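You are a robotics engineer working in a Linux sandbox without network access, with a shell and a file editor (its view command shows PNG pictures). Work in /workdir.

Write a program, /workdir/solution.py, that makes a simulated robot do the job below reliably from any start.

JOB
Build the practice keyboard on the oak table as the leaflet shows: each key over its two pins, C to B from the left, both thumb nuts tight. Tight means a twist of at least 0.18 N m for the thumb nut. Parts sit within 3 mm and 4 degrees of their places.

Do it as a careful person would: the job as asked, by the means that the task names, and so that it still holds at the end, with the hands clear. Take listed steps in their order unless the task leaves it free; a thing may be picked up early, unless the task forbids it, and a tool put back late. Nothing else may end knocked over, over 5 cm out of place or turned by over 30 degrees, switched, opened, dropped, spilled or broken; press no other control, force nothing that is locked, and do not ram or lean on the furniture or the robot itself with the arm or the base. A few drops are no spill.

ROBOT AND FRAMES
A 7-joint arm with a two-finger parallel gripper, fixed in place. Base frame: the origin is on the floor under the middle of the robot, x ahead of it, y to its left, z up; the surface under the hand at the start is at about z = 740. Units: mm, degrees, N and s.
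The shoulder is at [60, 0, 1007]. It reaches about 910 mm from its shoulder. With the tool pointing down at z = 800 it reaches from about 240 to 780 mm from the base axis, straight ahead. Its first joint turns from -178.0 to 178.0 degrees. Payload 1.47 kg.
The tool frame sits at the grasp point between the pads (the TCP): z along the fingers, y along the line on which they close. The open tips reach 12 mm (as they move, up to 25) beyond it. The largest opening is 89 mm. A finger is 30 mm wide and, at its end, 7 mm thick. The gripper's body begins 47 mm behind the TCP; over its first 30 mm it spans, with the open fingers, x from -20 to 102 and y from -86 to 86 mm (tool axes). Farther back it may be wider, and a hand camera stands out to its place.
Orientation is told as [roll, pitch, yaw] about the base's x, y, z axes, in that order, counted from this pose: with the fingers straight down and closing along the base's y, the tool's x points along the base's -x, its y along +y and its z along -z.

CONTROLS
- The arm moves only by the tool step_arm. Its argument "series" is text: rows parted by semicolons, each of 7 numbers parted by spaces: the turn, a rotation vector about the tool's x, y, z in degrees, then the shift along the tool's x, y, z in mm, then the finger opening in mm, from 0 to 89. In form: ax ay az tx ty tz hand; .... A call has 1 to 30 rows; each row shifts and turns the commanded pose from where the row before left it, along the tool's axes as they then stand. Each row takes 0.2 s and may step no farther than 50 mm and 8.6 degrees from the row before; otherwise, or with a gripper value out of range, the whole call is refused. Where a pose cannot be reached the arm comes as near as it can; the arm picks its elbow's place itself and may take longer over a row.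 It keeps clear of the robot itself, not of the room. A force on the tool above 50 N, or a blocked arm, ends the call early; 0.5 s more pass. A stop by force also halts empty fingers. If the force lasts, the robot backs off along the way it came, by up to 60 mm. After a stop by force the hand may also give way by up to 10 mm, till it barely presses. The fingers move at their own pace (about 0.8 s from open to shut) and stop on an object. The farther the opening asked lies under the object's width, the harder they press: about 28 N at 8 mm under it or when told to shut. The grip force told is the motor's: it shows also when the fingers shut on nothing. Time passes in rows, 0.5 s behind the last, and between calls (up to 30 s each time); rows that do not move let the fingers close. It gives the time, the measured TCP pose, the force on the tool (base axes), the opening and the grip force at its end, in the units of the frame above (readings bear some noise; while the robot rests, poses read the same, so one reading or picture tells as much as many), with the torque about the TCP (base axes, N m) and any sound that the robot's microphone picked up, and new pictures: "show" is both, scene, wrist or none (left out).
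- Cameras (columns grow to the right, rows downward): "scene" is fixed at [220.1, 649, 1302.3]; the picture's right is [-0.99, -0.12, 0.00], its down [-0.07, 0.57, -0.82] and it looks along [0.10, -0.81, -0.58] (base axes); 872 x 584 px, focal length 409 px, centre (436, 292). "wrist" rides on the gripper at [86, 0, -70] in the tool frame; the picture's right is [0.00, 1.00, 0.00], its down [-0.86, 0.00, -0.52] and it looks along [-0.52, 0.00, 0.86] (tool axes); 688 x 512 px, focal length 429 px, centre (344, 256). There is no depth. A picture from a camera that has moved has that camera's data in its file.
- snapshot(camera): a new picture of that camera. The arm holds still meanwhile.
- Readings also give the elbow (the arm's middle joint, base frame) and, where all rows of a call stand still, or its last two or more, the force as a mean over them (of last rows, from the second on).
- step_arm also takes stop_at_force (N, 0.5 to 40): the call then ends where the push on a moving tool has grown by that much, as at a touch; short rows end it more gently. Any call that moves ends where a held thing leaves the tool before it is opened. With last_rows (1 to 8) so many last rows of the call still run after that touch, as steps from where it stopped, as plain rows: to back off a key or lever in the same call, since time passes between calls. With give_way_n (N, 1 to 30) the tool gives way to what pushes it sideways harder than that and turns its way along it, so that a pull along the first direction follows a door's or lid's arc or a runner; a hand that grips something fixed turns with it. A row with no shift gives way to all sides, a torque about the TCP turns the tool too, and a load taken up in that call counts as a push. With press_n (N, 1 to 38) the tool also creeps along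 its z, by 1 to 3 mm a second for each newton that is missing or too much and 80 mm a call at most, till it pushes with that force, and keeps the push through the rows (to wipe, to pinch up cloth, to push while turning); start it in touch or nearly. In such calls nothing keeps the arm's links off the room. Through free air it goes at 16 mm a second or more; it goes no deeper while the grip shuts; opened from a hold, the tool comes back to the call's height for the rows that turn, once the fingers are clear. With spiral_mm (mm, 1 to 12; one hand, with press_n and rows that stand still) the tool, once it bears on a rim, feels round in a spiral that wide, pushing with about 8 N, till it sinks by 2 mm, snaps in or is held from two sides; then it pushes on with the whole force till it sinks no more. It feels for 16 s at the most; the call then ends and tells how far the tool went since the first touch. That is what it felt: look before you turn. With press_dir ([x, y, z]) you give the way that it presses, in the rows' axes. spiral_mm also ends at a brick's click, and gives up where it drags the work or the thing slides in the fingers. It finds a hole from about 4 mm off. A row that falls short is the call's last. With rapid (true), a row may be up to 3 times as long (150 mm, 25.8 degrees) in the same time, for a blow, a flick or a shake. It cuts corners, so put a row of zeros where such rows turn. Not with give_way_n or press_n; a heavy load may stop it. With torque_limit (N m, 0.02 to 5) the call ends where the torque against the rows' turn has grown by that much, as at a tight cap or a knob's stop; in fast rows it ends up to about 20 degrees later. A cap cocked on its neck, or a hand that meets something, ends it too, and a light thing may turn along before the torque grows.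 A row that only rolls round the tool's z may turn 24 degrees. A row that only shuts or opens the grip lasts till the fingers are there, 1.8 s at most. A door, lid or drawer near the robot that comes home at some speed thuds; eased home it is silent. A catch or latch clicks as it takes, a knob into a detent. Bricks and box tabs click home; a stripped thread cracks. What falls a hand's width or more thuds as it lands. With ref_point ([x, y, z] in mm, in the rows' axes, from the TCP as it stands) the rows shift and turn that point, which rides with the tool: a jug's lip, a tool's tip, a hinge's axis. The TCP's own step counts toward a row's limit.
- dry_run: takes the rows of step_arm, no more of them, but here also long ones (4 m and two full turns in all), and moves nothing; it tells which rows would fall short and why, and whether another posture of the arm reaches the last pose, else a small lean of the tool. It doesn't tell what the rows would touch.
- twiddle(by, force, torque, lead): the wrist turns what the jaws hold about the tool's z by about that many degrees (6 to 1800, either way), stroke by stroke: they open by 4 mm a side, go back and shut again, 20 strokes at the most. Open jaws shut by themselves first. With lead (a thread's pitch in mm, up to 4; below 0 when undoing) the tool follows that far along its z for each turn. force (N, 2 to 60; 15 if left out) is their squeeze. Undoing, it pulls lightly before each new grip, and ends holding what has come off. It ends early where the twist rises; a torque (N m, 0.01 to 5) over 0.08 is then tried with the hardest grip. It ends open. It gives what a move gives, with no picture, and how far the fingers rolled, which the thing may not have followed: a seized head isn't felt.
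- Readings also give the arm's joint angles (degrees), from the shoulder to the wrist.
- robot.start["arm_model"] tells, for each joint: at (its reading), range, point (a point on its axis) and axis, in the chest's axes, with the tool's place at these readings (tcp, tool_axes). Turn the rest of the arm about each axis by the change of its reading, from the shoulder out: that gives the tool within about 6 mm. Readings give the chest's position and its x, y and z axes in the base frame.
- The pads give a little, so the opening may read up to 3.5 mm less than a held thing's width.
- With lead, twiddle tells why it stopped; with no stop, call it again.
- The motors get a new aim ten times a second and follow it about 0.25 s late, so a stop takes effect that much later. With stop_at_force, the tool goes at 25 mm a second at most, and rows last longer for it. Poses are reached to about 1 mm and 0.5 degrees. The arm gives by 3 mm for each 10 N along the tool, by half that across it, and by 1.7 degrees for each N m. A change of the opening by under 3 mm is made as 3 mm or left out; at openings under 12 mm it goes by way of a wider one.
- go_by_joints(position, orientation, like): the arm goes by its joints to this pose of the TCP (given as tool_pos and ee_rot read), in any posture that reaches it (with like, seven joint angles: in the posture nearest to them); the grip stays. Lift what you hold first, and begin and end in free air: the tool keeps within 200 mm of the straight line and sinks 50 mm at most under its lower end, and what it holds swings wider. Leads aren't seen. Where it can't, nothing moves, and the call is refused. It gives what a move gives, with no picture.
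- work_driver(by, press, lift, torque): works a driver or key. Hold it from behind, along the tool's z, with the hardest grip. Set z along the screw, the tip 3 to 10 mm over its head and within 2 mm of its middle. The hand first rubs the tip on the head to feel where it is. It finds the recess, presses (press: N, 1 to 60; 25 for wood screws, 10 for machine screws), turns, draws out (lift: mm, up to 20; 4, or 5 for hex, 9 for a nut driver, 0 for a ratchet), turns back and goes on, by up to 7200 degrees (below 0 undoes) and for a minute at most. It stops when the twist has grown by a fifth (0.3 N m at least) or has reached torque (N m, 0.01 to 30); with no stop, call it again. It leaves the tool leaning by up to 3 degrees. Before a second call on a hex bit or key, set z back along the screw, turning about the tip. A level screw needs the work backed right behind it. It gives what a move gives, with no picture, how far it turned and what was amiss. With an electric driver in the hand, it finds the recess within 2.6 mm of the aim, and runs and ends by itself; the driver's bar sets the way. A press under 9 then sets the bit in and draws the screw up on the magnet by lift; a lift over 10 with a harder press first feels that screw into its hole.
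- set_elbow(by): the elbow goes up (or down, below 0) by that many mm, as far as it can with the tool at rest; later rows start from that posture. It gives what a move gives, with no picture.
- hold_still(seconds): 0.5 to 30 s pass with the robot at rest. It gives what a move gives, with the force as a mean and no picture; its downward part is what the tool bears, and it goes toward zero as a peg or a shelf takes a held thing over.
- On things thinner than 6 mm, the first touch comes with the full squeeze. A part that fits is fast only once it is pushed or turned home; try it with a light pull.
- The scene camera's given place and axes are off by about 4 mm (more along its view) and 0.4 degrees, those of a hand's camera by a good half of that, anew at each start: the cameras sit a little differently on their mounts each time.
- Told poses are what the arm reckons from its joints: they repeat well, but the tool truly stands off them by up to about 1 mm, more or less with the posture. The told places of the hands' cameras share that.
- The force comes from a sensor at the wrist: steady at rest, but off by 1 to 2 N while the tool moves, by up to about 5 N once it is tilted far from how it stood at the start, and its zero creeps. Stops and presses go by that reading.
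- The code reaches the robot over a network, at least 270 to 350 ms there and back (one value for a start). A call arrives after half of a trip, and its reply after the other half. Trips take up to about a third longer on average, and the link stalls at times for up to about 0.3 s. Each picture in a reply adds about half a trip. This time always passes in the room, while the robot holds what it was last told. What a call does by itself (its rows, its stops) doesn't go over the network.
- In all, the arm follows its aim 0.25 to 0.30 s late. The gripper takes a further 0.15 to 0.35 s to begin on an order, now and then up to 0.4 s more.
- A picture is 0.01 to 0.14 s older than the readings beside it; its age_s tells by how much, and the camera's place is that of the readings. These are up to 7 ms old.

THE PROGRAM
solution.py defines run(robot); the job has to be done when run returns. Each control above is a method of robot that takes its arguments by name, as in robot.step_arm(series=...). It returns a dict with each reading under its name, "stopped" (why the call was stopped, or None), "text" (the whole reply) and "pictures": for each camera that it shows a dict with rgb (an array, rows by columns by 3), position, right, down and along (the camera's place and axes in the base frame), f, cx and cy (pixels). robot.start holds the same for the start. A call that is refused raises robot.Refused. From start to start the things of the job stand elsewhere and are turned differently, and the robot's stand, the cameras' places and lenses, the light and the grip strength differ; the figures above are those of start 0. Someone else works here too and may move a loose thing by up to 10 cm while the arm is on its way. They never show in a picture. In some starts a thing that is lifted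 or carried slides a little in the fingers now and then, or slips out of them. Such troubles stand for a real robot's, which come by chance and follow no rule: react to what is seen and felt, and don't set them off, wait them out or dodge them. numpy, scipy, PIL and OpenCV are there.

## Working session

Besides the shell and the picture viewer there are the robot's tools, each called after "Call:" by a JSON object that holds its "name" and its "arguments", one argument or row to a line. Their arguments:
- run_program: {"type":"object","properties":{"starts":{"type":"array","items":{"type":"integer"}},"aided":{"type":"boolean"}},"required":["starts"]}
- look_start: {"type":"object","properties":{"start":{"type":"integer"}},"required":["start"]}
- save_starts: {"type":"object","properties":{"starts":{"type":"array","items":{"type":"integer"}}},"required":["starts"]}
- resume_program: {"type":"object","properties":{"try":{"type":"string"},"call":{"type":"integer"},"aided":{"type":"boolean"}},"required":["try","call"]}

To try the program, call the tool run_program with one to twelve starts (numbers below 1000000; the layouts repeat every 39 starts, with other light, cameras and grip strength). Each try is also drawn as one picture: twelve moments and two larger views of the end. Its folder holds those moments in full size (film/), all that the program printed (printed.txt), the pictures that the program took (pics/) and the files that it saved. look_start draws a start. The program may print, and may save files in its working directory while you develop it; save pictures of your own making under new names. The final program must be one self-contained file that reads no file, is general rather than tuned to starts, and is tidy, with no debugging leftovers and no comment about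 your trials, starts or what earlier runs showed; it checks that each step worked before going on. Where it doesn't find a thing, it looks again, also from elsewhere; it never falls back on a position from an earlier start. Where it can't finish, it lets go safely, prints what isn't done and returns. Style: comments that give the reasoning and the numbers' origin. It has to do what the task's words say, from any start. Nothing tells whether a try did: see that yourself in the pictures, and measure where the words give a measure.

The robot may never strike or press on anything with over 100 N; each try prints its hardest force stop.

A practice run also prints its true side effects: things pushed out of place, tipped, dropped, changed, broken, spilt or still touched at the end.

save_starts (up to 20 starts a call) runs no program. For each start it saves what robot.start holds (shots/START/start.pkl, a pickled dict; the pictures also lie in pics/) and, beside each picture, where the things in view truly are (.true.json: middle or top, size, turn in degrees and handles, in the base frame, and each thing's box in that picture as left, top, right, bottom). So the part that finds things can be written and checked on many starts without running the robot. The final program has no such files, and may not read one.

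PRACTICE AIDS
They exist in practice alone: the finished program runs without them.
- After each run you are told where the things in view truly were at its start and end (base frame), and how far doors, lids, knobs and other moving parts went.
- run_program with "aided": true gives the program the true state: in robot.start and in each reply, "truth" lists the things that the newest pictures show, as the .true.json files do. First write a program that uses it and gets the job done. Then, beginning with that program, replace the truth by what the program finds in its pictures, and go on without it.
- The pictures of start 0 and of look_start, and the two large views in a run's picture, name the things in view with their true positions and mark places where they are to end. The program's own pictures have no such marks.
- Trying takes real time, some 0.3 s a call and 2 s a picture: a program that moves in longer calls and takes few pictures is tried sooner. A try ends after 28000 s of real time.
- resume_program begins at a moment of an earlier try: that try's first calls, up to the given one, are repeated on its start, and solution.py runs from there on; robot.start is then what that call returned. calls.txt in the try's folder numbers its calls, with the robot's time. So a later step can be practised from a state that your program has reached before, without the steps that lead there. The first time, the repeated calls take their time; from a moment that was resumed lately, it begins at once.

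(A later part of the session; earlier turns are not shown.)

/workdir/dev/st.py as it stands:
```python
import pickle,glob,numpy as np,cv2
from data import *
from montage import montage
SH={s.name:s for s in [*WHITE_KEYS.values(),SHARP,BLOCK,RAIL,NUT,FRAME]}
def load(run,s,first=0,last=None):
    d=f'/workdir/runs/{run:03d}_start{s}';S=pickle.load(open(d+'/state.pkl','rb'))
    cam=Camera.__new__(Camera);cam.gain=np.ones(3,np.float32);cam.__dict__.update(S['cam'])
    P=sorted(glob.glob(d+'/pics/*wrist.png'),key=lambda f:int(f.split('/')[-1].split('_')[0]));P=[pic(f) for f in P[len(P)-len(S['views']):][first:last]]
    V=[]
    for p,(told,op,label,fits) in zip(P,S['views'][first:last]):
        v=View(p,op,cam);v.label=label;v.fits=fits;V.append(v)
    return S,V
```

View /workdir/runs/068_start10/film.png

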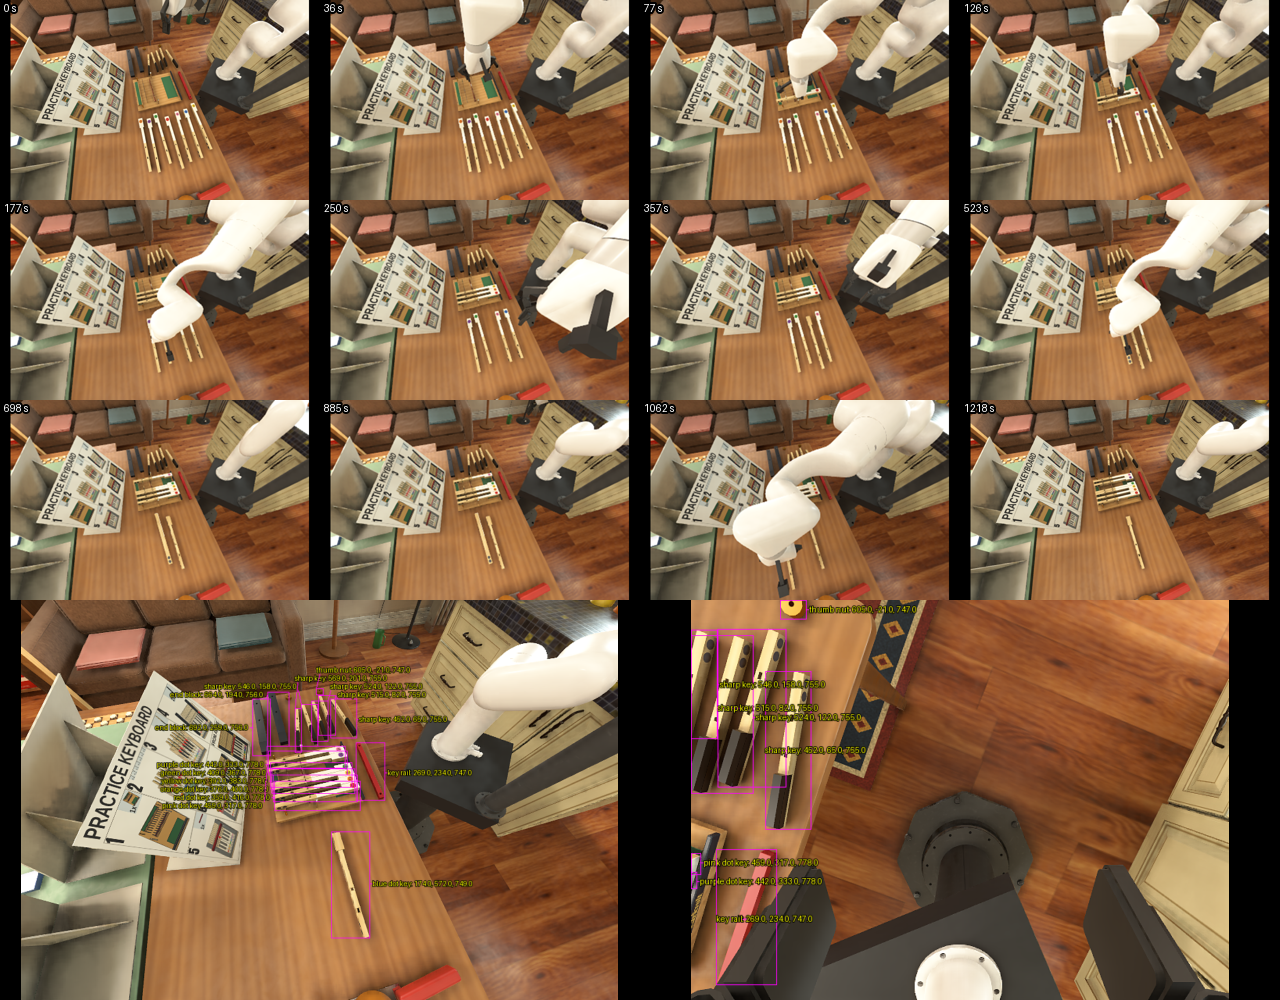

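```bash
cd /workdir/runs; sed -n '262,500p' 068_start10/trace.txt | grep -v -E "snapshot|travel<overlook" | cut -c1-230 | head -130
```

```text
#217 t404  feel<close_on<take (65.60 292.78 32.89 | 89.13 0.20 0.10) F 0.3 -0.1 -0.1 M 0.01 0.05 0.01 w 20.1 0.2 q 71 52 1 71 -1 56 -61
#218 t406  grip<close_on<take (65.74 292.78 33.19 | 89.13 0.20 0.10) F 0.3 -0.2 -0.2 M 0.02 0.06 0.01 w 12.3 27.7 q 71 52 1 71 -1 56 -61
   fit A key sight<fetch<install (65.84 317.99 0.49 | 89.23 -0.00 -0.00) moved [-0.35  0.07 -0.  ] [ 0.   -0.    0.02] [[87, 87], [2, 1], [24, 24], [34, 34]]
#220 t408  move<lift<fetch (65.95 293.56 73.29 | 89.13 0.20 -0.00) F 0.5 0.0 -1.2 M -0.02 0.07 0.0 w 12.0 28.4 q 71 48 1 70 -1 60 -61
#221 t410  move<lift<fetch (65.88 292.49 129.19 | 89.13 0.20 -0.00) F 0.4 0.4 -1.0 M -0.1 0.05 0.0 w 12.0 27.9 q 71 45 2 67 -1 67 -61
   DROP 13/16
#222 t414  install<build (-26.86 -48.38 129.19 | -12.17 -0.20 0.30) F 0.4 -0.1 -0.3 M -0.01 0.06 0.0 w 22.5 0.0 q 64 14 -25 118 8 49 2
   !! TROUBLE injected install<build
#223 t416  grip<let_go<recover (-26.58 -48.38 129.19 | -12.07 -0.20 0.20) F 0.4 -0.1 -0.2 M 0.0 0.06 0.0 w 30.3 0.0 q 64 14 -25 118 8 49 2
#224 t417  rise<let_go<recover (-26.58 -48.38 129.19 | -12.07 -0.20 0.20) F 0.3 -0.1 -0.3 M -0.01 0.06 0.0 w 30.3 0.0 q 64 14 -25 118 8 49 2
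   parts 9 sha(545,158,-45)0.89 sha(524,121,-45)0.84 key(268,233,134)0.84 sha(515,81,-46)0.82 end(663,193,-45)0.77 sha(568,200,-55)0.75 sha(451,64,-37)0.74 thu(603,-22,-2)1.00 thu(695,72,6)1.00
   fallen ['G key', 'A key'] views [54, 55, 56, 57] G key q1 (32.51 14.63 49.59 | 7.38 9.01 -36.07) 1.13 RAISED
   parts 12 key(268,233,-46)1.00 end(691,258,-46)0.98 sha(545,157,-45)0.97 end(663,193,-44)0.90 sha(451,64,-37)0.90 sha(515,81,-46)0.83 sha(524,121,-45)0.80 D k(175,571,134)0.77 B k(152,527,132)0.74 sha(568,200,-55)0.73 thu(603,-2
   fallen ['G key', 'A key'] views [58, 59, 60, 61, 62, 63, 64, 65, 66] G key q1 (32.51 13.90 50.19 | 7.41 9.07 -39.78) 1.18 RAISED
== B key at call 251
#252 t495  grip<travel<take (-212.55 -322.69 289.19 | -44.87 -31.10 0.10) F 0.0 0.2 -0.1 M -0.06 0.01 0.0 w 50.1 0.0 q 0 -27 0 145 0 31 0
#253 t497 go_by_joints travel<take<shift (-14.77 92.06 156.99 | 7.33 9.20 -39.80) F -0.2 0.1 0.3 M -0.02 0.02 0.02 w 50.1 0.0 q 70 29 1 93 -35 82 28
   fit G key sight<take<shift (33.25 13.22 50.73 | 7.46 9.11 -39.77) moved [ 0.56 -0.99  0.  ] [-0.    0.    0.06] [[91, 89], [47, 44], [0, 0], [0, 0]]
#255 t500  move<close_on<take (-15.46 60.52 122.39 | 7.23 9.20 -39.70) F 0.5 0.2 0.1 M -0.05 0.08 -0.03 w 26.1 0.1 q 67 29 0 99 -37 75 29
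#256 t501  move<close_on<take (-15.81 51.54 112.69 | 7.33 9.10 -39.70) F 0.6 0.1 0.0 M -0.04 0.09 -0.03 w 26.1 0.1 q 67 29 0 100 -37 73 30
#257 t504  feel<close_on<take (-17.42 27.57 84.19 | 7.33 9.20 -39.70) F 0.4 0.0 -0.1 M -0.05 0.05 -0.01 w 26.1 0.0 q 65 30 -1 104 -39 68 31
#258 t506  grip<close_on<take (-17.42 27.57 84.29 | 7.23 9.10 -39.70) F 0.4 0.2 -0.2 M -0.05 0.04 -0.02 w 18.0 27.6 q 65 30 -1 104 -39 68 31
#259 t508  move<lift<shift (-17.14 27.85 124.49 | 7.33 9.20 -39.60) F 0.3 0.3 -1.2 M -0.14 0.04 -0.03 w 18.0 27.9 q 65 26 0 103 -38 73 28
#260 t510  move<lift<shift (-15.25 64.41 167.19 | 7.33 9.30 -39.60) F 0.2 0.0 -1.1 M -0.1 0.04 -0.01 w 18.0 28.1 q 67 26 1 96 -36 80 26
#261 t512 go_by_joints travel<carry_to<shift (6.84 152.32 197.19 | 49.53 5.70 -19.90) F -0.3 -0.2 -0.9 M -0.03 -0.05 0.02 w 18.0 27.5 q 67 15 1 104 -24 58 -13
#262 t514 go_by_joints travel<carry_to<shift (12.87 248.20 167.19 | 91.63 2.10 0.10) F 0.2 0.0 -0.9 M -0.05 0.0 0.0 w 18.0 27.6 q 69 28 2 87 -3 64 -63
#263 t519  carry_to<shift<fetch (13.15 248.77 57.39 | 91.53 2.10 0.10) F 0.0 0.0 -0.7 M -0.03 -0.03 0.0 w 18.0 27.7 q 68 37 3 93 -4 50 -62
#264 t523  feel<put_down<shift (13.15 249.76 31.59 | 91.53 2.10 0.10) F 0.0 0.6 -0.2 M -0.09 -0.05 0.01 w 18.0 27.8 q 68 39 3 93 -5 47 -61 stopped in row 14: the force on the tool changed by as much as was asked; the commanded pos
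#265 t525  grip<put_down<shift (13.15 249.76 31.59 | 91.53 2.10 0.10) F -0.1 0.2 -0.4 M -0.04 -0.01 0.0 w 26.1 0.1 q 68 39 3 93 -5 47 -61
#266 t528  move<put_down<shift (12.73 253.01 127.39 | 91.53 2.10 -0.00) F 0.2 0.4 -0.5 M -0.08 0.04 0.0 w 26.1 0.1 q 68 31 4 90 -5 59 -61
   parts 2 B k(152,526,132)0.85 D k(176,571,134)0.75
   fallen ['G key', 'A key'] views [68, 69, 70, 71] A key q3 (10.87 300.85 -2.80 | 91.55 1.93 0.00) 1.23 flat
#276 t551  grip<travel<take (-135.39 198.70 289.09 | 28.33 -31.00 -0.10) F 0.2 -0.1 0.0 M 0.0 0.04 0.02 w 50.1 0.1 q 73 -26 0 144 0 31 0
#277 t553 go_by_joints travel<take<fetch (-90.25 292.27 128.49 | 87.43 0.20 -0.00) F 0.0 0.3 -0.3 M -0.05 0.0 0.01 w 50.1 0.0 q 79 18 0 110 0 51 -52
   fit B key sight<take<fetch (-89.02 318.05 0.49 | 87.54 0.00 -0.00) moved [-0.09 -0.19  0.  ] [0.   0.   0.02] [[104, 104], [56, 56], [14, 14], [20, 20]]
#279 t555  move<close_on<take (-90.39 291.99 83.09 | 87.33 0.10 -0.10) F 0.0 -0.2 0.1 M 0.01 0.02 0.0 w 20.1 0.0 q 79 22 0 112 0 44 -52
#280 t556  move<close_on<take (-89.75 292.35 69.99 | 87.33 0.10 -0.10) F 0.1 0.0 -0.4 M -0.01 0.03 0.0 w 20.1 0.0 q 81 24 -1 113 0 43 -53
#281 t560  feel<close_on<take (-90.25 292.42 33.19 | 87.33 0.10 -0.10) F 0.2 0.0 -0.3 M -0.02 0.04 0.0 w 20.1 0.0 q 80 28 -1 113 0 38 -52
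#282 t562  grip<close_on<take (-90.25 292.42 33.19 | 87.83 0.10 -0.10) F 0.2 -0.2 0.1 M -0.08 0.02 0.0 w 12.0 28.0 q 80 28 0 113 0 38 -53
   fit B key sight<fetch<install (-89.19 318.14 0.49 | 87.86 0.00 -0.00) moved [0.08 0.17 0.  ] [-0.    0.    0.33] [[92, 92], [0, 0], [24, 24], [34, 34]]
#284 t564  move<lift<fetch (-90.96 291.99 73.19 | 87.83 0.20 -0.00) F 0.2 0.1 -1.0 M -0.05 0.02 0.0 w 12.0 27.8 q 80 23 0 113 0 43 -52
#285 t566  move<lift<fetch (-90.11 292.13 129.09 | 87.83 0.20 -0.10) F 0.3 0.2 -1.2 M -0.07 0.04 0.0 w 12.0 27.8 q 79 18 0 110 0 51 -52
#286 t568 go_by_joints travel<install<build (-26.64 -75.32 129.39 | -11.87 -0.20 -0.10) F -0.5 0.4 -1.1 M -0.09 -0.01 0.0 w 12.0 27.7 q 38 13 0 117 0 49 4
#287 t569  move<come_over<set_in (-26.56 -75.53 129.29 | -11.87 -0.10 0.10) F 0.0 0.0 -1.1 M -0.04 0.04 0.0 w 12.0 28.1 q 38 13 0 117 0 49 4
   fit B key measure<come_over<set_in (-1.22 -80.73 96.55 | -11.74 0.34 0.01) moved [-0.62  0.01 -0.32] [-0.01  0.26  0.08] [[91, 91], [0, 0], [24, 24], [34, 32]]
#289 t571  move<come_over<set_in (-25.50 -75.03 102.79 | 0.03 -0.40 0.00) F 0.5 0.0 -0.7 M -0.04 0.1 0.0 w 12.0 27.7 q 36 15 1 118 0 45 -6
#290 t572  move<come_over<set_in (-25.50 -75.18 96.49 | -0.07 -0.30 0.00) F 0.2 -0.1 -0.5 M -0.02 0.06 0.0 w 12.0 27.6 q 36 16 1 119 0 44 -6
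#291 t574  move<come_over<set_in (-25.43 -75.25 91.89 | -0.07 -0.30 0.00) F 0.3 -0.2 -0.6 M -0.01 0.07 0.01 w 12.0 28.6 q 36 17 1 119 0 43 -6
#292 t576  feel<lower<set_in (-25.29 -75.25 85.39 | -0.07 -0.30 0.00) F 0.3 0.1 -0.8 M -0.05 0.08 0.0 w 12.0 27.9 q 36 17 1 119 0 42 -6
#293 t578  feel<lower<set_in (-25.01 -75.11 74.99 | -0.07 -0.30 0.00) F 0.2 0.0 -0.8 M -0.04 0.07 0.01 w 12.0 27.8 q 36 19 1 119 0 41 -6
#294 t580  set_in<install<build (-25.08 -75.18 74.89 | -0.07 -0.30 0.00) F 0.1 -0.1 -0.2 M 0.0 0.04 0.01 w 18.3 0.0 q 36 19 1 119 0 41 -6
#295 t581  move<seated<set_in (-24.94 -75.32 99.19 | -0.07 -0.30 0.00) F 0.2 -0.3 -0.5 M 0.03 0.05 0.0 w 18.3 0.1 q 36 16 1 118 0 44 -6
#296 t584  move<seated<set_in (-25.22 -75.18 134.99 | -0.07 -0.40 -0.10) F 0.3 -0.1 -0.5 M 0.01 0.06 0.0 w 88.8 0.1 q 36 12 1 117 0 49 -6
   fit B key sits<seated<set_in (0.36 -75.34 29.38 | -0.00 0.16 0.02) moved [ 0.36 -0.03  0.38] [ 0.02  0.16 -0.  ] [[118, 118], [63, 63], [16, 13], [20, 20]]
#298 t585  rise<install<build (-25.22 -75.18 134.89 | -0.07 -0.40 -0.10) F 0.2 -0.2 -0.5 M 0.02 0.05 0.0 w 88.8 0.0 q 36 12 1 117 0 49 -6
== G key at call 298
   !! TROUBLE no G key lies ready fetch<install<build
#299 t587  grip<let_go<recover (-25.22 -75.18 134.89 | -0.07 -0.40 -0.10) F 0.2 -0.1 -0.5 M 0.01 0.05 0.0 w 88.8 0.0 q 36 12 1 117 0 49 -6
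#300 t588  rise<let_go<recover (-25.22 -75.18 134.89 | -0.07 -0.40 -0.10) F 0.2 -0.1 -0.5 M 0.0 0.05 0.0 w 88.8 0.1 q 36 12 1 117 0 49 -6
   parts 10 end(691,258,-46)0.99 sha(545,158,-45)0.89 key(268,233,134)0.81 sha(524,121,-45)0.77 end(663,193,-44)0.77 sha(515,81,-46)0.76 sha(451,64,-37)0.76 sha(568,201,-55)0.72 thu(604,-21,-2)1.00 thu(695,72,6)1.00
   fallen ['G key'] views [76, 77, 78, 79]
   parts 11 end(691,258,-46)0.93 end(663,193,-44)0.92 sha(451,64,-37)0.91 sha(524,122,-45)0.89 sha(515,81,-46)0.89 sha(546,157,-45)0.88 sha(568,200,-55)0.87 D k(176,571,134)0.84 key(268,233,-46)0.82 thu(604,-22,-2)1.00 thu(695,71,
   fallen ['G key', 'A key'] views [80, 81, 82, 83, 84, 85, 86, 87, 88] G key q3 (11.06 301.34 -1.17 | 91.57 0.97 -0.00) 1.15 flat
== A key at call 327
   !! TROUBLE no A key lies ready fetch<install<build
#328 t661  grip<let_go<recover (-423.22 -279.03 264.19 | -68.67 -22.10 0.00) F 0.2 0.0 -0.6 M -0.04 0.01 0.01 w 88.8 0.0 q -15 -60 -6 161 -8 56 7
#329 t662  rise<let_go<recover (-423.22 -279.03 264.19 | -68.67 -22.10 0.00) F 0.2 0.0 -0.5 M -0.03 0.01 0.01 w 88.8 0.1 q -15 -60 -6 161 -8 56 7
   parts 3 sha(451,65,-37)0.99 sha(514,81,-46)0.98 thu(603,-22,-2)1.00
   fallen ['A key'] views [89, 90, 91, 92]
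   parts 11 end(691,258,-46)0.97 end(663,193,-44)0.90 sha(524,122,-45)0.89 sha(515,81,-46)0.88 sha(568,200,-55)0.87 sha(546,158,-45)0.84 sha(451,65,-37)0.84 key(268,233,-46)0.81 D k(176,571,134)0.66 thu(604,-22,-2)1.00 thu(695,71,
   fallen ['G key', 'A key'] views [93, 94, 95, 96, 97, 98, 99, 100, 101] A key q1 (10.82 300.46 3.09 | 91.55 2.27 1.43) 1.15 RAISED
== G key at call 360
#361 t754  grip<travel<take (-423.71 -278.81 264.59 | -68.87 -22.20 0.00) F 0.1 0.3 -0.5 M -0.07 -0.01 -0.01 w 50.1 0.1 q -15 -60 -6 161 -8 56 7
#362 t757 go_by_joints travel<take<shift (-95.89 -162.75 196.59 | 11.43 -9.90 0.90) F 0.4 -0.1 -0.2 M 0.0 0.06 0.0 w 50.1 0.1 q 21 -5 2 130 8 47 -38
#363 t759 go_by_joints travel<take<shift (12.77 306.82 129.09 | 91.63 2.50 1.50) F 0.2 0.2 -0.5 M -0.06 0.06 0.01 w 50.1 0.0 q 76 38 0 78 -1 65 -60
   fit A key sight<take<shift (10.88 301.09 3.07 | 91.62 2.27 1.44) moved [ 0.62 -0.08  0.  ] [-0.    0.    0.07] [[120, 120], [45, 38], [36, 36], [0, 0]]
#365 t761  move<close_on<take (12.91 304.28 83.59 | 91.63 2.30 1.50) F 0.0 0.0 0.0 M -0.01 0.01 0.0 w 26.1 0.0 q 75 40 0 82 -1 59 -60
#366 t763  move<close_on<take (12.06 304.98 69.19 | 91.63 2.30 1.50) F 0.3 0.0 -0.2 M -0.01 0.06 0.0 w 26.1 0.0 q 75 42 0 82 -1 57 -59
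#367 t766  feel<close_on<take (11.71 303.22 32.99 | 91.63 2.30 1.50) F 0.3 0.1 -0.4 M -0.02 0.05 0.0 w 26.1 0.0 q 75 45 0 83 -2 53 -59
#368 t769  grip<close_on<take (11.99 303.07 33.09 | 91.63 2.30 1.50) F 0.2 0.3 0.1 M -0.02 0.02 0.02 w 18.0 28.2 q 75 45 0 83 -2 53 -59
#369 t770  move<lift<shift (11.99 303.07 72.79 | 91.63 2.30 1.50) F 0.0 0.0 -1.2 M -0.03 -0.01 -0.01 w 18.0 28.2 q 74 41 1 83 -2 58 -59
#370 t772  move<lift<shift (13.12 305.62 128.79 | 91.63 2.30 1.60) F 0.1 -0.5 -1.3 M 0.04 0.0 -0.01 w 18.0 27.6 q 76 38 0 79 -1 65 -60
#371 t773 go_by_joints travel<carry_to<shift (10.58 301.94 128.69 | 91.53 1.00 -0.10) F 0.2 -0.1 -1.0 M 0.01 0.03 -0.01 w 18.0 27.7 q 75 35 0 83 -1 61 -60
#372 t777  carry_to<shift<fetch (10.37 301.73 53.69 | 91.53 1.10 -0.10) F 0.1 -0.3 -0.8 M 0.03 0.01 0.0 w 18.0 27.9 q 75 41 0 87 -1 52 -60
#373 t781  feel<put_down<shift (10.72 301.80 33.29 | 91.63 1.30 -0.10) F -0.1 0.5 0.6 M -0.14 -0.08 0.0 w 18.0 27.9 q 75 43 0 87 -2 50 -59 stopped in row 14: the force on the tool changed by as much as was asked; the commanded pos
#374 t783  grip<put_down<shift (10.79 301.73 33.39 | 91.63 1.30 -0.10) F 0.1 0.1 -0.3 M -0.02 0.02 0.0 w 25.5 0.1 q 74 43 0 87 -2 50 -59
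#375 t785  move<put_down<shift (10.30 303.21 128.99 | 91.63 1.20 -0.10) F 0.1 -0.1 -0.5 M 0.0 0.01 0.0 w 25.5 0.1 q 74 35 2 83 -2 61 -59
   parts 1 D k(176,571,134)0.81
   fallen ['G key', 'A key'] views [103, 104, 105, 106] A key q3 (10.09 299.63 -2.80 | 91.48 1.93 0.00) 1.20 flat
   !! TROUBLE no G key lies ready fetch<install<build
#385 t808  grip<let_go<recover (-136.52 198.42 289.19 | 28.23 -31.10 -0.10) F 0.0 -0.3 -0.4 M 0.06 -0.01 0.0 w 88.8 0.0 q 74 -27 -1 145 -1 31 1
#386 t809  rise<let_go<recover (-136.45 198.49 289.19 | 28.23 -31.10 -0.10) F 0.1 -0.2 -0.4 M 0.06 0.0 0.0 w 88.8 0.1 q 74 -27 -1 145 -1 31 1
   parts 2 key(268,233,-46)0.99 D k(176,571,134)0.79
   fallen ['G key', 'A key'] views [107, 108, 109, 110] A key q3 (10.18 299.91 -2.79 | 91.45 1.93 0.00) 1.15 flat
   parts 11 sha(524,121,-45)0.93 sha(515,81,-46)0.92 sha(451,64,-37)0.91 sha(545,158,-45)0.86 end(663,193,-44)0.86 key(268,233,-46)0.85 sha(568,200,-55)0.82 end(691,258,-46)0.77 E k(177,572,135)0.68 thu(604,-22,-2)1.00 thu(695,71,
   fallen ['G key'] views [111, 112, 113, 114, 115, 116, 117, 118, 119]
== G key at call 412
   !! TROUBLE no G key lies ready fetch<install<build
```

```bash
cd /workdir; grep -n "def find_fallen" -B75 -A75 src/d_vision.py
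```

```text
372-                continue
373-            near = [view for view in views
374-                    if view.colours(apply(T, [[x, 0, z] for x in (shapes[-1].front, 0, shapes[-1].back)]))[1].any()]
375-            for shape in shapes if near else ():
376-                if right_colours(shape, T, near) and (shape.kind != 'white' or dot_miss(shape, T, near) < 60):
377-                    found += filter(None, [confirm(shape, T, near, (4, 2, 1.5))])
378-    return distinct(found)
379-
380-
381-def straight_edges(views):
382-    """The ends of straight, roughly level edges that stand clear of the table, triangulated from the views."""
383-    slopes = [np.stack(np.gradient(cv2.GaussianBlur(view.image, (0, 0), 1), axis=(1, 0)), -1) for view in views]
384-    heights = TABLE + np.array([(a, b) for a, b in product(np.arange(-6, 110, 2.), repeat=2) if abs(a - b) < 50])
385-    edges = []
386-    for view in views:
387-        lines = [cv2.createLineSegmentDetector().detect(channel.astype(np.uint8))[0]
388-                 for channel in (view.image[..., 0], view.image[..., 2])]
389-        for ends in np.vstack([found for found in lines if found is not None]).reshape(-1, 2, 2) + .5:
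390-            if np.linalg.norm(ends[1] - ends[0]) < 45 or not view.sees(np.linspace(*ends, 5)).all():
391-                continue
392-            # Try all heights for the two ends: at the right ones every view has the same change of colour there.
393-            a, b = (view.on_level(np.tile(end, (len(heights), 1)), z[:, None]) for end, z in zip(ends, heights.T))
394-            points, changes = np.linspace(a, b, 12)[1:-1], []
395-            for other, slope in zip(views, slopes):
396-                uv = other.project(points)
397-                across = (uv[-1] - uv[0])[:, ::-1] * [1, -1] / np.linalg.norm(uv[-1] - uv[0], axis=1)[:, None]
398-                change = sum(sample(np.ascontiguousarray(slope[..., k]), uv) * across[:, k, None] for k in (0, 1))
399-                changes.append(change * other.sees(uv)[..., None])
400-            own = changes[views.index(view)]
401-            match = sum(np.minimum((change * own).sum(2) / ((own ** 2).sum(2) + 4), 1.2) for change in changes).mean(0)
402-            best = match.argmax()
403-            if match[best] > 2 and heights[best].mean() > TABLE + 8:
404-                edges.append(np.array([a[best], b[best]]))
405-    return edges
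406-
407-
408-def askew(way, frame):
409-    """The angle between a direction and the nearest of the frame's axes."""
410-    return abs((np.degrees(np.arctan2(way[1], way[0])) - yaw_of(frame) + 45) % 90 - 45)
411-
412-
413-def likeness(shape, T, tally, views):
414-    """How well a fitted shape, lying any way up, accounts for what the views show."""
415-    solids, patches = tally[:len(shape.solids)], tally[len(shape.solids):]
416-    r, g, b = tint(views, T, [[x, 0, shape.top] for x in (-12, 10, 18, 26, 34, 60)])
417-    if not {'rail': g < .6 * r, 'block': b > .8 * r}.get(shape.kind, g > .8 * r and b > .48 * r):
418-        return 0.
419-    score = min(agreement(solids), ((solids[:, 1] + 2) / (solids[:, 0] + 4)).min() + .3)
420-    if patches[:, 0].sum() > 10:
421-        score += .4 * (agreement(patches) - .5)
422-    if shape.kind == 'white':   # the ivory on its top is bluer than the wood under it
423-        blue = []
424-        for z, way in ((18, 1), (0, -1)):
425-            face = T @ shape.turn @ pose(-70, 0, z)
426-            facing = [view for view in views if way * apply(inv(face), view.eye[:3, 3])[2] > 50]
427-            r, _, b = tint(facing, face, [[x, 0, 0] for x in range(-45, 40, 5)])
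428-            blue.append(way * (b / r - .72))
429-        score += np.clip(blue, -.1, .1)[~np.isnan(blue)].sum()
430-    return score
431-
432-
433-def poses_along(shape, lean, edges, views):
434-    """Poses that lay an upper edge of the shape, leaning so far sideways, along one of these; the likeliest first."""
435-    guesses, slides = [], np.arange(shape.front + 20, shape.back - 20, 3.)
436-    for edge, turn, side in product(edges, (0, 180), (-.5, .5)):
437-        T = edge @ pose(yaw=turn, roll=lean) @ pose(0, side * shape.width, -shape.top)
438-        hits, count = np.zeros(len(slides)), 100.
439-        for view in views:
440-            uv = view.project(apply(T, outline(shape, T, view)[0] - slides[:, None, None] * [1, 0, 0]))
441-            if uv.size:
442-                hits, count = hits + sample(view.ridges, uv).sum(1), count + view.sees(uv).sum(1)
443-        guesses.append(((hits / count).max(), T @ pose(-slides[(hits / count).argmax()])))
444-    return [T for _, T in sorted(guesses, key=lambda guess: -guess[0])]
445-
446-
447:def find_fallen(views, wanted, known, frame, before):
448-    """Long parts that lie any way up, on the table or on other things; wanted tells how many of each shape.
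449-
450-    Edges that belong to nothing known suggest them, and so do the parts as they lay before.
451-    On the frame only what lies askew is told from the rest.
452-    """
453-    def accounted_for(points, margin, parts=known):
454-        on_frame = Part(BOARD, frame).covers(points, 6).mean() > .8 and askew(points[-1] - points[0], frame) < 2.5
455-        return on_frame or any(part.holds(points, margin).mean() > .6 for part in parts)
456-
457-    edges, options, found = [], [], []
458-    for ends in sorted(straight_edges(views), key=lambda ends: -np.linalg.norm(ends[1] - ends[0])):
459-        repeated = any(abs(apply(inv(edge), ends) * [0, 1, .5]).max() < 2 for edge in edges)
460-        if not repeated and not accounted_for(np.linspace(*ends, 10), np.array([5, 3, 12])):
461-            dx, dy, dz = ends[1] - ends[0]
462-            edges.append(pose(*ends.mean(0), *np.degrees([np.arctan2(dy, dx), -np.arctan2(dz, np.hypot(dx, dy))])))
463-    for upright, lean in product(wanted, (0, -30, 30)):
464-        # Only what does not clearly lie on a face is tried as leaning on something.
465-        if lean and max((part.score for part in options if part.shape.upright is upright), default=0) > .9:
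466-            continue
467-        # The rail is the same upside down.
468-        for shape in (rolled(upright, quarters) for quarters in range(2 if upright is RAIL else 4)):
469-            guesses = [part.pose for part in before if part.shape is shape and not lean] \
470-                + poses_along(shape, lean, edges[:30], views)
471-            for T in [T for T in guesses if not accounted_for(Part(shape, T).spine, 0)][:4 if lean else 8]:
472-                T, tally = fit(shape, T, views, [10, 5, 8, 5, 4, 3], (6, 3, 1.5))
473-                part = Part(shape, T, likeness(shape, T, tally, views) - abs(lean) / 300)
474-                if part.score > .65 and tally[:, 0].sum() > 150 and part.spine[:, 2].min() > TABLE:
475-                    options.append(part)
476-    for part in sorted(options, key=lambda part: -part.score):
477-        if sum(other.shape.upright is part.shape.upright for other in found) < wanted[part.shape.upright] \
478-                and not accounted_for(part.spine, 0) and not accounted_for(part.spine, np.array([0, 5, 20]), found):
479-            if part.flat:
480-                level = pose(*part.pose[:2, 3], TABLE, yaw_of(part.pose)) @ part.shape.rest
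481-                part.pose = fit(part.shape, level, views)[0]
482-            # The rail's ends are alike; with the outer one as its back it is easier to reach.
483-            if part.shape.upright is RAIL and abs(wrap(yaw_of(part.pose) - bearing(part.middle))) > 90:
484-                part.pose = part.pose @ pose(yaw=180)
485-            found.append(part)
486-    return found
487-
488-
489-def brass_spots(views, z):
490-    """Places at this height that are yellower than the plain wood round them, the yellowest first."""
491-    xs, ys = np.arange(-300, 1000, 3.), np.arange(-800, 1000, 3.)
492-    colour, seen = mosaic(views, grid(pose(z=z), xs, ys))
493-    r, g, b = np.moveaxis(colour.astype(np.float32) + 4, 2, 0)
494-    yellow = (g - b) / (r + 30)
495-    excess = cv2.GaussianBlur(yellow, (0, 0), 1.5) - cv2.GaussianBlur(yellow, (0, 0), 6)
496-    wood = cv2.blur((seen & (abs(g / r - .7) < .15) & (abs(b / r - .45) < .2)).astype(np.float32), (21, 21))
497-    peaks = np.argwhere((excess > .03) & (wood > .6) & (excess == cv2.dilate(excess, np.ones((9, 9)))))
498-    return [np.array([xs[i], ys[j], z]) for i, j in sorted(peaks, key=lambda ij: -excess[tuple(ij)])]
499-
500-
501-def find_tumbled(views, count, known):
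502-    """So many nuts that stand on their rims."""
503-    found = []
504-    for spot in [spot for spot in brass_spots(views, TABLE + 18) if not any(p.covers(spot, 3) for p in known)][:6]:
505-        fits = [fit(NUT_ON_RIM, pose(*spot[:2], TABLE, yaw), views, [10, 10, 1e-3, 1e-3, 1e-3, 20], (6, 3, 1.5))
506-                for yaw in range(0, 360, 30)]
507-        T, tally = max(fits, key=lambda fitted: agreement(fitted[1]))
508-        r, g, b = tint(views, T, [[x, y, 24] for x in (-2, 2) for y in range(-8, 9, 2)])
509-        if agreement(tally) > .6 and tally[1, 0] > 3 and g > .7 * r and g - b > .33 * r:
510-            found.append(Part(NUT_ON_RIM, T, agreement(tally)))
511-    return sorted(found, key=lambda part: -part.score)[:count]
512-
513-
514-def find_nuts_on_keys(views, known, frame):
515-    """Nuts that have fallen on the keyboard, where they may lie aslant on the pins."""
516-    found = []
517-    for view, shape in product(views, (NUT, NUT_UPTURNED)):
518-        spots = view.on_level(view.holes, TABLE + KEY_TOP + 2 + NUT.height)
519-        for spot in spots[Part(BOARD, frame).covers(spots, 0)]:
520-            T = pose(*spot[:2], TABLE + KEY_TOP + 2, yaw_of(frame))
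521-            if right_colours(shape, T, [view]):
522-                T = fit(shape, T, views, [10, 10, 4, 10, 10, 1e-3], (10, 6, 3, 2))[0]
```

```bash
cd /workdir; sed -n 255,379p src/d_vision.py
```

```text
    def covers(self, points, margin):
        return self.holds(points, np.array([margin, margin, np.inf]))

    @property
    def spine(self):
        shape = self.shape
        return apply(self.pose, [[x, 0, shape.top - 6] for x in np.linspace(shape.front + 8, shape.back - 8, 30)])


def tint(views, T, points):
    """Median colour of these points of a part, or NaN where no view shows them."""
    colours = [c for colour, seen in (view.colours(apply(T, points)) for view in views) for c in colour[seen]]
    return np.median(colours, 0) + 4 if colours else np.full(3, np.nan)


def right_colours(shape, T, views):
    """Colours are compared as ratios, which exposure hardly changes.

    Against red, the table has 0.6 to 0.8 of green and 0.3 to 0.55 of blue, a key's tail over 0.83 and 0.54.
    """
    def along(z, *xs):
        return tint(views, T, [[x, 0, z] for x in xs])

    if shape.kind in ('white', 'sharp'):
        tail, end = along(18, 10, 18, 26, 34), along(18, 60, 72, 84, 94)
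        if not tail[1] > .8 * tail[0] or not tail[2] > .48 * tail[0] or end[1] < max(.79 * end[0], .5 * tail[1]):
            return False
        top = along(shape.height, -35, -45, -55, -65, -75, -85)
        if shape.kind == 'white':
            return top[2] > .8 * top[0] and top[1] > .6 * tail[1]
        return top[2] > .6 * top[0] and top[1] < .9 * tail[1]
    if shape.kind == 'nut':
        ring = circle(0, 5.6 if shape.quarters else 8, 14)
        top = tint(views, T, ring)
        plain = any(seen.all() and np.ptp(colour[:, 0]) < .3 * top[0]
                    for colour, seen in (view.colours(apply(T, ring)) for view in views))
        return plain and top[1] > .66 * top[0] and top[2] < 1.02 * top[0] and top[0] > 90
    top = along(shape.height, -70, -45, -20, 20, 45, 70)
    return top[1] < .6 * top[0] if shape.kind == 'rail' else top[2] > .8 * top[0]


def dot_miss(shape, T, views):
    """How far (degrees) the hue of a white key's dot is from this key's; white and the grey letter add no hue."""
    disc = np.vstack([shape.dot, (shape.dot + shape.dot.mean(0)) / 2])
    colours = np.vstack([colour[seen] for colour, seen in (view.colours(apply(T, disc)) for view in views)])
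    if len(colours) < 12:
        return 180.
    r, g, b = colours.mean(0) / tint(views, T, [[x, 0, 18] for x in (-50, -70, -90, -105, -115)])
    return abs(wrap(np.degrees(np.arctan2(np.sqrt(3) * (g - b), 2 * r - g - b)) - shape.hue))


def upside_down(T, views):
    """Whether a block lies on its top.  Its holes go right through, so only the outline of its sloping nose tells."""
    shares = []
    for shape in (BLOCK, rolled(BLOCK, 2)):
        hits, fitted = [], fit(shape, T, views)[0]
        for view in views:
            points, normals, tones, _ = outline(shape, fitted, view)
            if (points[:, 0] < -108).any():
                offset, strength = find_edges(view, view.project(apply(fitted, points)), normals, tones, 2)
                hits += list(((strength > EDGE) & (abs(offset) < 1.2))[points[:, 0] < -108])
        shares.append((sum(hits) + 2) / (len(hits) + 4))
    return shares[1] > shares[0] + .1


def confirm(shape, T, views, reaches=(3, 1.5)):
    """The part, if the views bear out a shape lying about at T; else None."""
    T, tally = fit(shape, T, views, reaches=reaches)
    solids, holes = tally[:len(shape.solids)], tally[len(shape.solids):]
    if solids[:, 0].min() < 8 or holes[:, 0].sum() < 4 or not right_colours(shape, T, views):
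        return None
    score = min(agreement(solids), (solids[:, 1] / solids[:, 0]).min() + .2, agreement(holes) + .25)
    if shape.kind == 'white':
        score -= dot_miss(shape, T, views) / 150
    if shape is BLOCK and upside_down(T, views):
        shape = rolled(BLOCK, 2)
    return Part(shape, T, score) if score > (.7 if shape.kind in ('nut', 'rail') else .5) else None


def sits(shape, goal, view):
    """Whether the view, taken from over the back of the frame, shows the part seated at goal."""
    T, tally = fit(shape, goal, [view], [.7, .4, .5, .2, .3, .4], (4, 2))
    if agreement(tally[:len(shape.solids)]) < .5 or np.linalg.norm((T - goal)[:2, 3]) > 2.5:
        return False
    if shape.kind not in ('white', 'sharp'):
        return True
    # A key caught on its neighbour stands high in front, where the slanting view then shows it too far forward.
    y, front, plain = (shape.dot[:, 1].mean(), -148.5, -110) if shape.kind == 'white' else (0, -90.5, -70)
    own, inside, outside = (tint([view], goal, [[x, y + d, shape.height] for d in (-2, 0, 2)])
                            for x in (plain, front + 4.5, front - 7))
    return np.linalg.norm(outside - own) > 2 * np.linalg.norm(inside - own) + 20


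def distinct(found):
    """One part for each place.  Any hole may pass for a nut, and an upturned nut for an upright one: these give way."""
    parts = []
    for part in sorted(found, key=lambda part: (part.shape.kind == 'nut', part.shape is NUT, -part.score)):
        if not any(other.covers(part.spine, 2).any() for other in parts):
            parts.append(part)
    return parts


def find_parts(views, frame):
    """The parts that lie the right way up on the table.  Holes at the right distance suggest them."""
    found, holes = [], [view.holes for view in views]
    for shapes, z in (([SHARP, *WHITE_KEYS.values()], 18), ([BLOCK], 32), ([RAIL], 14), ([NUT, NUT_UPTURNED], 14)):
        spots = np.vstack([view.on_level(uv, TABLE + z) for view, uv in zip(views, holes)])
        spots = spots[~Part(BOARD, frame).covers(spots, 0) & (radius(spots.T) < REACH), :2]
        spots = spots[~np.tril(np.linalg.norm(spots[:, None] - spots, axis=2) < 2, -1).any(1)]
        first, last = shapes[0].holes[0], shapes[0].holes[-1]
        apart = np.linalg.norm(spots[:, None] - spots, axis=2)
        for i, j in np.argwhere(abs(apart - (last - first)) <= min(last - first, 3)):
            way = spots[j] - (spots[i] if i != j else SHOULDER)   # a nut is taken to face outward
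            T = pose(*(spots[i] + spots[j]) / 2, TABLE, np.degrees(np.arctan2(way[1], way[0])))
            T = T @ pose(-(first + last) / 2)
            if any(part.shape in shapes and part.score > .75 and abs(part.pose - T)[:3, 3].max() < 4
                   for part in found):
                continue
            near = [view for view in views
                    if view.colours(apply(T, [[x, 0, z] for x in (shapes[-1].front, 0, shapes[-1].back)]))[1].any()]
            for shape in shapes if near else ():
                if right_colours(shape, T, near) and (shape.kind != 'white' or dot_miss(shape, T, near) < 60):
                    found += filter(None, [confirm(shape, T, near, (4, 2, 1.5))])
    return distinct(found)
```

```bash
cd /workdir; sed -n 1,255p src/d_vision.py; cat dev/jb.py
```

```text
# ---------------------------------------------------------------- seeing

def sample(image, uv):
    """Colours at pixel positions of any array shape (pixel centres lie at +0.5)."""
    flat = (uv.reshape(-1, 2) - .5).astype(np.float32)
    padded = np.pad(flat, ((0, -len(flat) % 512), (0, 0))).reshape(-1, 512, 2)
    out = cv2.remap(image, padded, None, cv2.INTER_LINEAR, borderMode=cv2.BORDER_REPLICATE)
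    return out.reshape(-1, *image.shape[2:])[:len(flat)].reshape(*uv.shape[:-1], *image.shape[2:])


def camera_pose(picture):
    u, _, v = np.linalg.svd(np.array([picture['right'], picture['down'], picture['along']]).T)
    T = np.eye(4)
    T[:3, :3], T[:3, 3] = u @ v, picture['position']
    return T


class Camera:
    """The hand camera's place on the tool as told, the correction for how it really sits, and its white balance."""

    def __init__(self, picture, tool):
        self.on_tool = inv(tool) @ camera_pose(picture)
        self.reset()

    def reset(self):
        self.correction, self.gain = np.eye(4), np.ones(3, np.float32)

    def balance(self, views, frame):
        """Take out the colour cast.  The front felt never glares; in plain light its colours are 1 : 1.65 : 1.17."""
        gain = np.array([1, 1.65, 1.17]) / tint(views, frame, grid(pose(z=19), np.arange(-130, -88, 8),
                                                                  np.arange(-70, 71, 10)).reshape(-1, 3))
        self.gain = (gain / gain.min()).astype(np.float32)


class View:
    def __init__(self, picture, opening, camera):
        self.image = picture['rgb'].astype(np.float32)
        self.f, self.centre = picture['f'], np.array([picture['cx'], picture['cy']])
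        self.camera, self.told = camera, camera_pose(picture)
        self.tool = self.told @ inv(camera.on_tool)
        self.clear = np.zeros(self.image.shape[:2], np.uint8)
        self.clear[3:-3, 3:-3] = 1
        # Each finger hides the outline of a pad that widens into a knuckle.
        tip, inner = tip_length(opening), opening / 2
        for side in (-1, 1):
            for thick, start, end, half in ((8, 1, -24, 16), (14, -19, -46, 16), (60, -46, -62, 20)):
                self.hide(apply(self.tool, box(-half, half, side * inner, side * (inner + thick),
                                               tip + start, tip + end)))

    def hide(self, corners):
        """Leave out the part of the picture that this convex thing fills."""
        fill = np.linspace(corners[:, None], corners[None], 12).reshape(-1, 3)
        fill = fill[(fill - self.eye[:3, 3]) @ self.eye[:3, 2] > 5]
        if len(fill):
            cv2.fillConvexPoly(self.clear, cv2.convexHull(np.round(self.project(fill)).astype(np.int32)), 0)

    @cached_property
    def holes(self):
        return find_holes(self)

    @cached_property
    def ridges(self):
        """How clear an edge (0 to 1) runs within a pixel of each place in the picture."""
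        slope = np.hypot(*np.gradient(cv2.GaussianBlur(self.image, (0, 0), .8), axis=(0, 1))).max(2)
        return cv2.GaussianBlur(np.clip(slope / 4 - .5, 0, 1) * self.clear, (0, 0), .8)

    @property
    def eye(self):
        return self.told @ self.camera.correction

    def project(self, points, eye=None):
        eye = self.eye if eye is None else eye
        local = (points - eye[:3, 3]) @ eye[:3, :3]
        return local[..., :2] / np.maximum(local[..., 2:], 1.) * self.f + self.centre

    def on_level(self, uv, z):
        """Where the rays through these pixels meet the height z."""
        eye = self.eye
        rays = np.c_[(uv - self.centre) / self.f, np.ones(len(uv))] @ eye[:3, :3].T
        return eye[:3, 3] + rays * (z - eye[2, 3]) / np.minimum(rays[:, 2:], -.05)

    def sees(self, uv):
        return sample(self.clear, uv) > 0

    def colours(self, points):
        uv = self.project(points)
        return np.minimum(sample(self.image, uv) * self.camera.gain, 255), self.sees(uv)


def grid(T, xs, ys):
    return apply(T, np.stack(np.broadcast_arrays(xs[:, None], ys[None, :], 0.), -1))


def mosaic(views, points):
    """Mean colour of these points over the views, and whether any view shows them."""
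    total, count = 0, 0
    for view in views:
        colour, seen = view.colours(points)
        total, count = total + colour * seen[..., None], count + seen
    return total / np.maximum(count, 1)[..., None], count > 0


def outline(shape, T, view):
    """Points on the edges that the view shows of a shape at T, their outward normals in the picture, and tones."""
    spacing = 6 * np.linalg.norm(apply(T, shape.solids[0][0].mean(0)) - view.eye[:3, 3]) / view.f
    pieces = shape.solids + shape.patches
    flat = [view.project(apply(T, corners)).astype(np.float32) for corners, _ in pieces]
    rings = [cv2.convexHull(uv, returnPoints=False)[:, 0] for uv in flat]
    sides = []
    for uv, ring in zip(flat, rings):
        along = uv[np.roll(ring, -1)] - uv[ring]
        sides.append(np.c_[along[:, 1], -along[:, 0]] / (np.linalg.norm(along, axis=1)[:, None] + 1e-9))
    points, normals, tones, owner = [], [], [], []
    for k, ((corners, tone), ring) in enumerate(zip(pieces, rings)):
        for a, b, normal in zip(corners[ring], corners[np.roll(ring, -1)], sides[k]):
            # Holes are small but tell the most, so they are sampled more densely.
            n = int(np.ceil(np.linalg.norm(b - a) / spacing * (1 if k < len(shape.solids) else 2)))
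            points.append(a + (b - a) * (np.arange(n)[:, None] + 1) / (n + 1))
            normals += [normal] * n
            tones += [tone] * n
            owner += [k] * n
    points, normals, tones, owner = np.vstack(points), np.array(normals), np.array(tones), np.array(owner)
    uv = view.project(apply(T, points))
    keep = view.sees(uv + 3 * normals) & view.sees(uv - 3 * normals)
    for k in range(len(shape.solids)):
        hidden = np.all(((uv[:, None] - flat[k][rings[k]]) * sides[k]).sum(2) < 1.5, axis=1)
        keep &= ~(hidden & (owner != k) & (owner < len(shape.solids)))
    return points[keep], normals[keep], tones[keep], owner[keep]


def find_edges(view, uv, normals, tones, reach):
    """The offset (pixels, outward) and strength of the clearest edge within reach of each point."""
    steps = np.arange(-reach - 1.5, reach + 1.51, .5)
    across = normals[:, ::-1] * [1, -1]
    line = uv[:, None] + steps[:, None] * normals[:, None]
    profile = sum(sample(view.image, line + k * across[:, None]) for k in (-1, 0, 1)) / 3
    drop, steps = profile[:, :-3] - profile[:, 3:], steps[:-3] + .75
    strength = np.where(tones.any(1)[:, None], np.maximum((drop * tones[:, None]).sum(2), 0),
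                        np.linalg.norm(drop, axis=2) / 1.5)
    best = (strength * (1 - .3 * (steps / (reach + 1)) ** 2)).argmax(1)
    peak = strength[np.arange(len(uv)), best]
    weight = np.maximum(strength - peak[:, None] / 2, 0) * (abs(steps - steps[best][:, None]) <= 1.5)
    return (weight * steps).sum(1) / (weight.sum(1) + 1e-9), peak


EDGE = 6.   # grey levels across 1.5 pixels; grain and wood figure stay under it
ON_TABLE = np.array([10, 10, 1e-3, 1e-3, 1e-3, 5])


def fit(shape, T, views, leeway=ON_TABLE, reaches=(3, 1.5), calibrate=False):
    """Move a shape from T till its edges lie on those in the views.

    leeway is how far it is expected to be off (shift and turn in its own axes).  With calibrate, the camera's
    correction is fitted too.  Returns the pose and, for each piece, [edge points in view, those that agree].
    """
    camera = views[0].camera
    leeway = np.r_[leeway, 5, 5, 5, .5, .5, .5] if calibrate else np.asarray(leeway, float)
    start, mount, x = T, camera.correction, np.zeros(len(leeway))

    def state(x):
        return start @ twist(x[:3], x[3:6]), mount @ twist(x[6:9], x[9:]) if calibrate else mount

    def misses(x):
        T, correction = state(x)
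        return np.concatenate([((view.project(apply(T, points), view.told @ correction) - target) * normals).sum(1)
                               for view, points, target, normals in matches])

    tally = np.zeros((len(shape.solids + shape.patches), 2))
    for reach in reaches:
        matches, owners, tally = [], [], tally * 0
        for view in views:
            points, normals, tones, owner = outline(shape, T, view)
            if len(points):
                uv = view.project(apply(T, points))
                offset, strength = find_edges(view, uv, normals, tones, reach)
                clear = strength > EDGE
                matches.append((view, points[clear], (uv + offset[:, None] * normals)[clear], normals[clear]))
                owners += list(owner[clear])
                np.add.at(tally[:, 0], owner, 1)
        if len(owners) < 8:
            return T, tally
        for scale in (reach, reach / 2, .5):
            miss = misses(x)
            J = np.stack([(misses(x + 1e-3 * unit) - miss) / 1e-3 for unit in np.eye(len(x))], 1)
            weight = 1 / (1 + (miss / scale) ** 2)
            x = x - np.linalg.solve(J.T @ (J * weight[:, None]) + np.diag(1 / leeway ** 2),
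                                    J.T @ (weight * miss) + x / leeway ** 2)
        T, camera.correction = state(x)
        np.add.at(tally[:, 1], owners, abs(misses(x)) < 1.2)
    return T, tally


def agreement(tally):
    return tally[:, 1].sum() / max(tally[:, 0].sum(), 1)


def find_frame(views):
    """The frame's pose from its front felt, a green patch of 164 by 63, or None."""
    cell = 2.5
    xs, ys = np.arange(-300, 900, cell), np.arange(-800, 900, cell)
    colour, seen = mosaic(views, grid(pose(z=TABLE + 19), xs, ys))
    green = seen & (colour[..., 1] > 1.15 * colour[..., 0] + 5) & (colour[..., 1] > colour[..., 2] + 5)
    best = (.6, None)
    for contour in cv2.findContours(green.astype(np.uint8), cv2.RETR_EXTERNAL, cv2.CHAIN_APPROX_SIMPLE)[0]:
        corners = cv2.boxPoints(cv2.minAreaRect(contour))[:, ::-1] * cell + [xs[0], ys[0]]
        short, long = sorted((corners[1] - corners[0], corners[2] - corners[1]), key=np.linalg.norm)
        if abs(np.linalg.norm(long) - 164) < 25 and abs(np.linalg.norm(short) - 63) < 20:
            for way in (short, -short):
                guess = pose(*corners.mean(0), TABLE, np.degrees(np.arctan2(way[1], way[0]))) @ pose(x=109.6)
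                T, tally = fit(FRAME, guess, views, reaches=(10, 5, 3), leeway=[10, 10, 5, 1e-3, 1e-3, 5])
                best = max(best, (agreement(tally) + .3, T), key=lambda pair: pair[0])
    return None if best[1] is None else pose(*best[1][:2, 3], TABLE, yaw_of(best[1]))


def find_holes(view):
    """Pixels of dark spots that are lighter all round at 5.4 mm: just beyond any hole, just within any part."""
    cell, height, width = .7, *view.clear.shape
    foot = view.eye[:2, 3]
    corners = view.on_level(np.array([[0, 0], [width, 0], [0, height], [width, height]]), 762)[:, :2]
    low, high = np.maximum(corners.min(0), foot - 450), np.minimum(corners.max(0), foot + 450)
    points = grid(pose(z=762), np.arange(low[0], high[0], cell), np.arange(low[1], high[1], cell))
    colour, seen = view.colours(points)
    light = cv2.GaussianBlur(np.log(colour + 12), (0, 0), 1.2)
    ring = cv2.circle(np.zeros((17, 17), np.uint8), (8, 8), 8, 1)
    depth = (cv2.erode(light, ring) - light).max(2) * cv2.erode(seen.astype(np.uint8), ring)
    found = []
    for i, j in np.argwhere((depth > .15) & (depth == cv2.dilate(depth, np.ones((13, 13))))):
        near = np.s_[max(i - 7, 0):i + 8, max(j - 7, 0):j + 8]
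        weight = np.maximum(depth[near] - .2 * depth[i, j], 0)
        found.append((points[near] * weight[..., None]).sum((0, 1)) / weight.sum())
    return view.project(np.reshape(found, (-1, 3)))


class Part:
    def __init__(self, shape, T, score=1.):
        self.shape, self.pose, self.score = shape, T, score

    @property
    def middle(self):
        return apply(self.pose, self.shape.middle)

    @property
    def flat(self):
        """Whether it lies on the bare table with both ends."""
        corners = self.shape.corners
        z, front = apply(self.pose, corners)[:, 2] - corners[:, 2].min(), corners[:, 0] < self.shape.middle[0]
        return max(z[front].min(), z[~front].min()) < TABLE + 6 and abs(self.pose[2, 1]) < .2

    def holds(self, points, margin=0.):
        """Which of these points lie inside it, or within the margin (one for each of its axes, if need be)."""
        local = apply(inv(self.pose), points)
        return np.any([np.all((local > corners.min(0) - margin) & (local < corners.max(0) + margin), -1)
                       for corners, _ in self.shape.solids], 0)

    def covers(self, points, margin):
from st import *
def job_at(run,s,call=None):
    J=pickle.load(open(f'/workdir/runs/{run:03d}_start{s}/jobs.pkl','rb'))
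    S=J[call if call is not None else min(J)]
    st=pickle.load(open(f'/workdir/shots/{s%39}/start.pkl','rb'))
    class R: start=st
    j=Job(R);P=lambda p:Part(rolled(SH[p[0]],p[2] if p[2:] else 0),np.array(p[1]))
    j.frame,j.leaflet=np.array(S['frame']),np.array(S['leaflet']);j.loose=[P(p) for p in S['loose']];j.spots=[np.array(T) for T in S['spots']]
    j.camera.__dict__.update({k:np.array(v) for k,v in S['cam'].items()})
    j.todo=[[p for p in st if p.name in sum(S['todo'],[])] for st in STEPS];j.built=[Part(p.shape,j.frame@p.pose) for p in sum(STEPS,[]) if p.name not in sum(S['todo'],[])]
    return j
def calls(run,s): return sorted(pickle.load(open(f'/workdir/runs/{run:03d}_start{s}/jobs.pkl','rb')))
```

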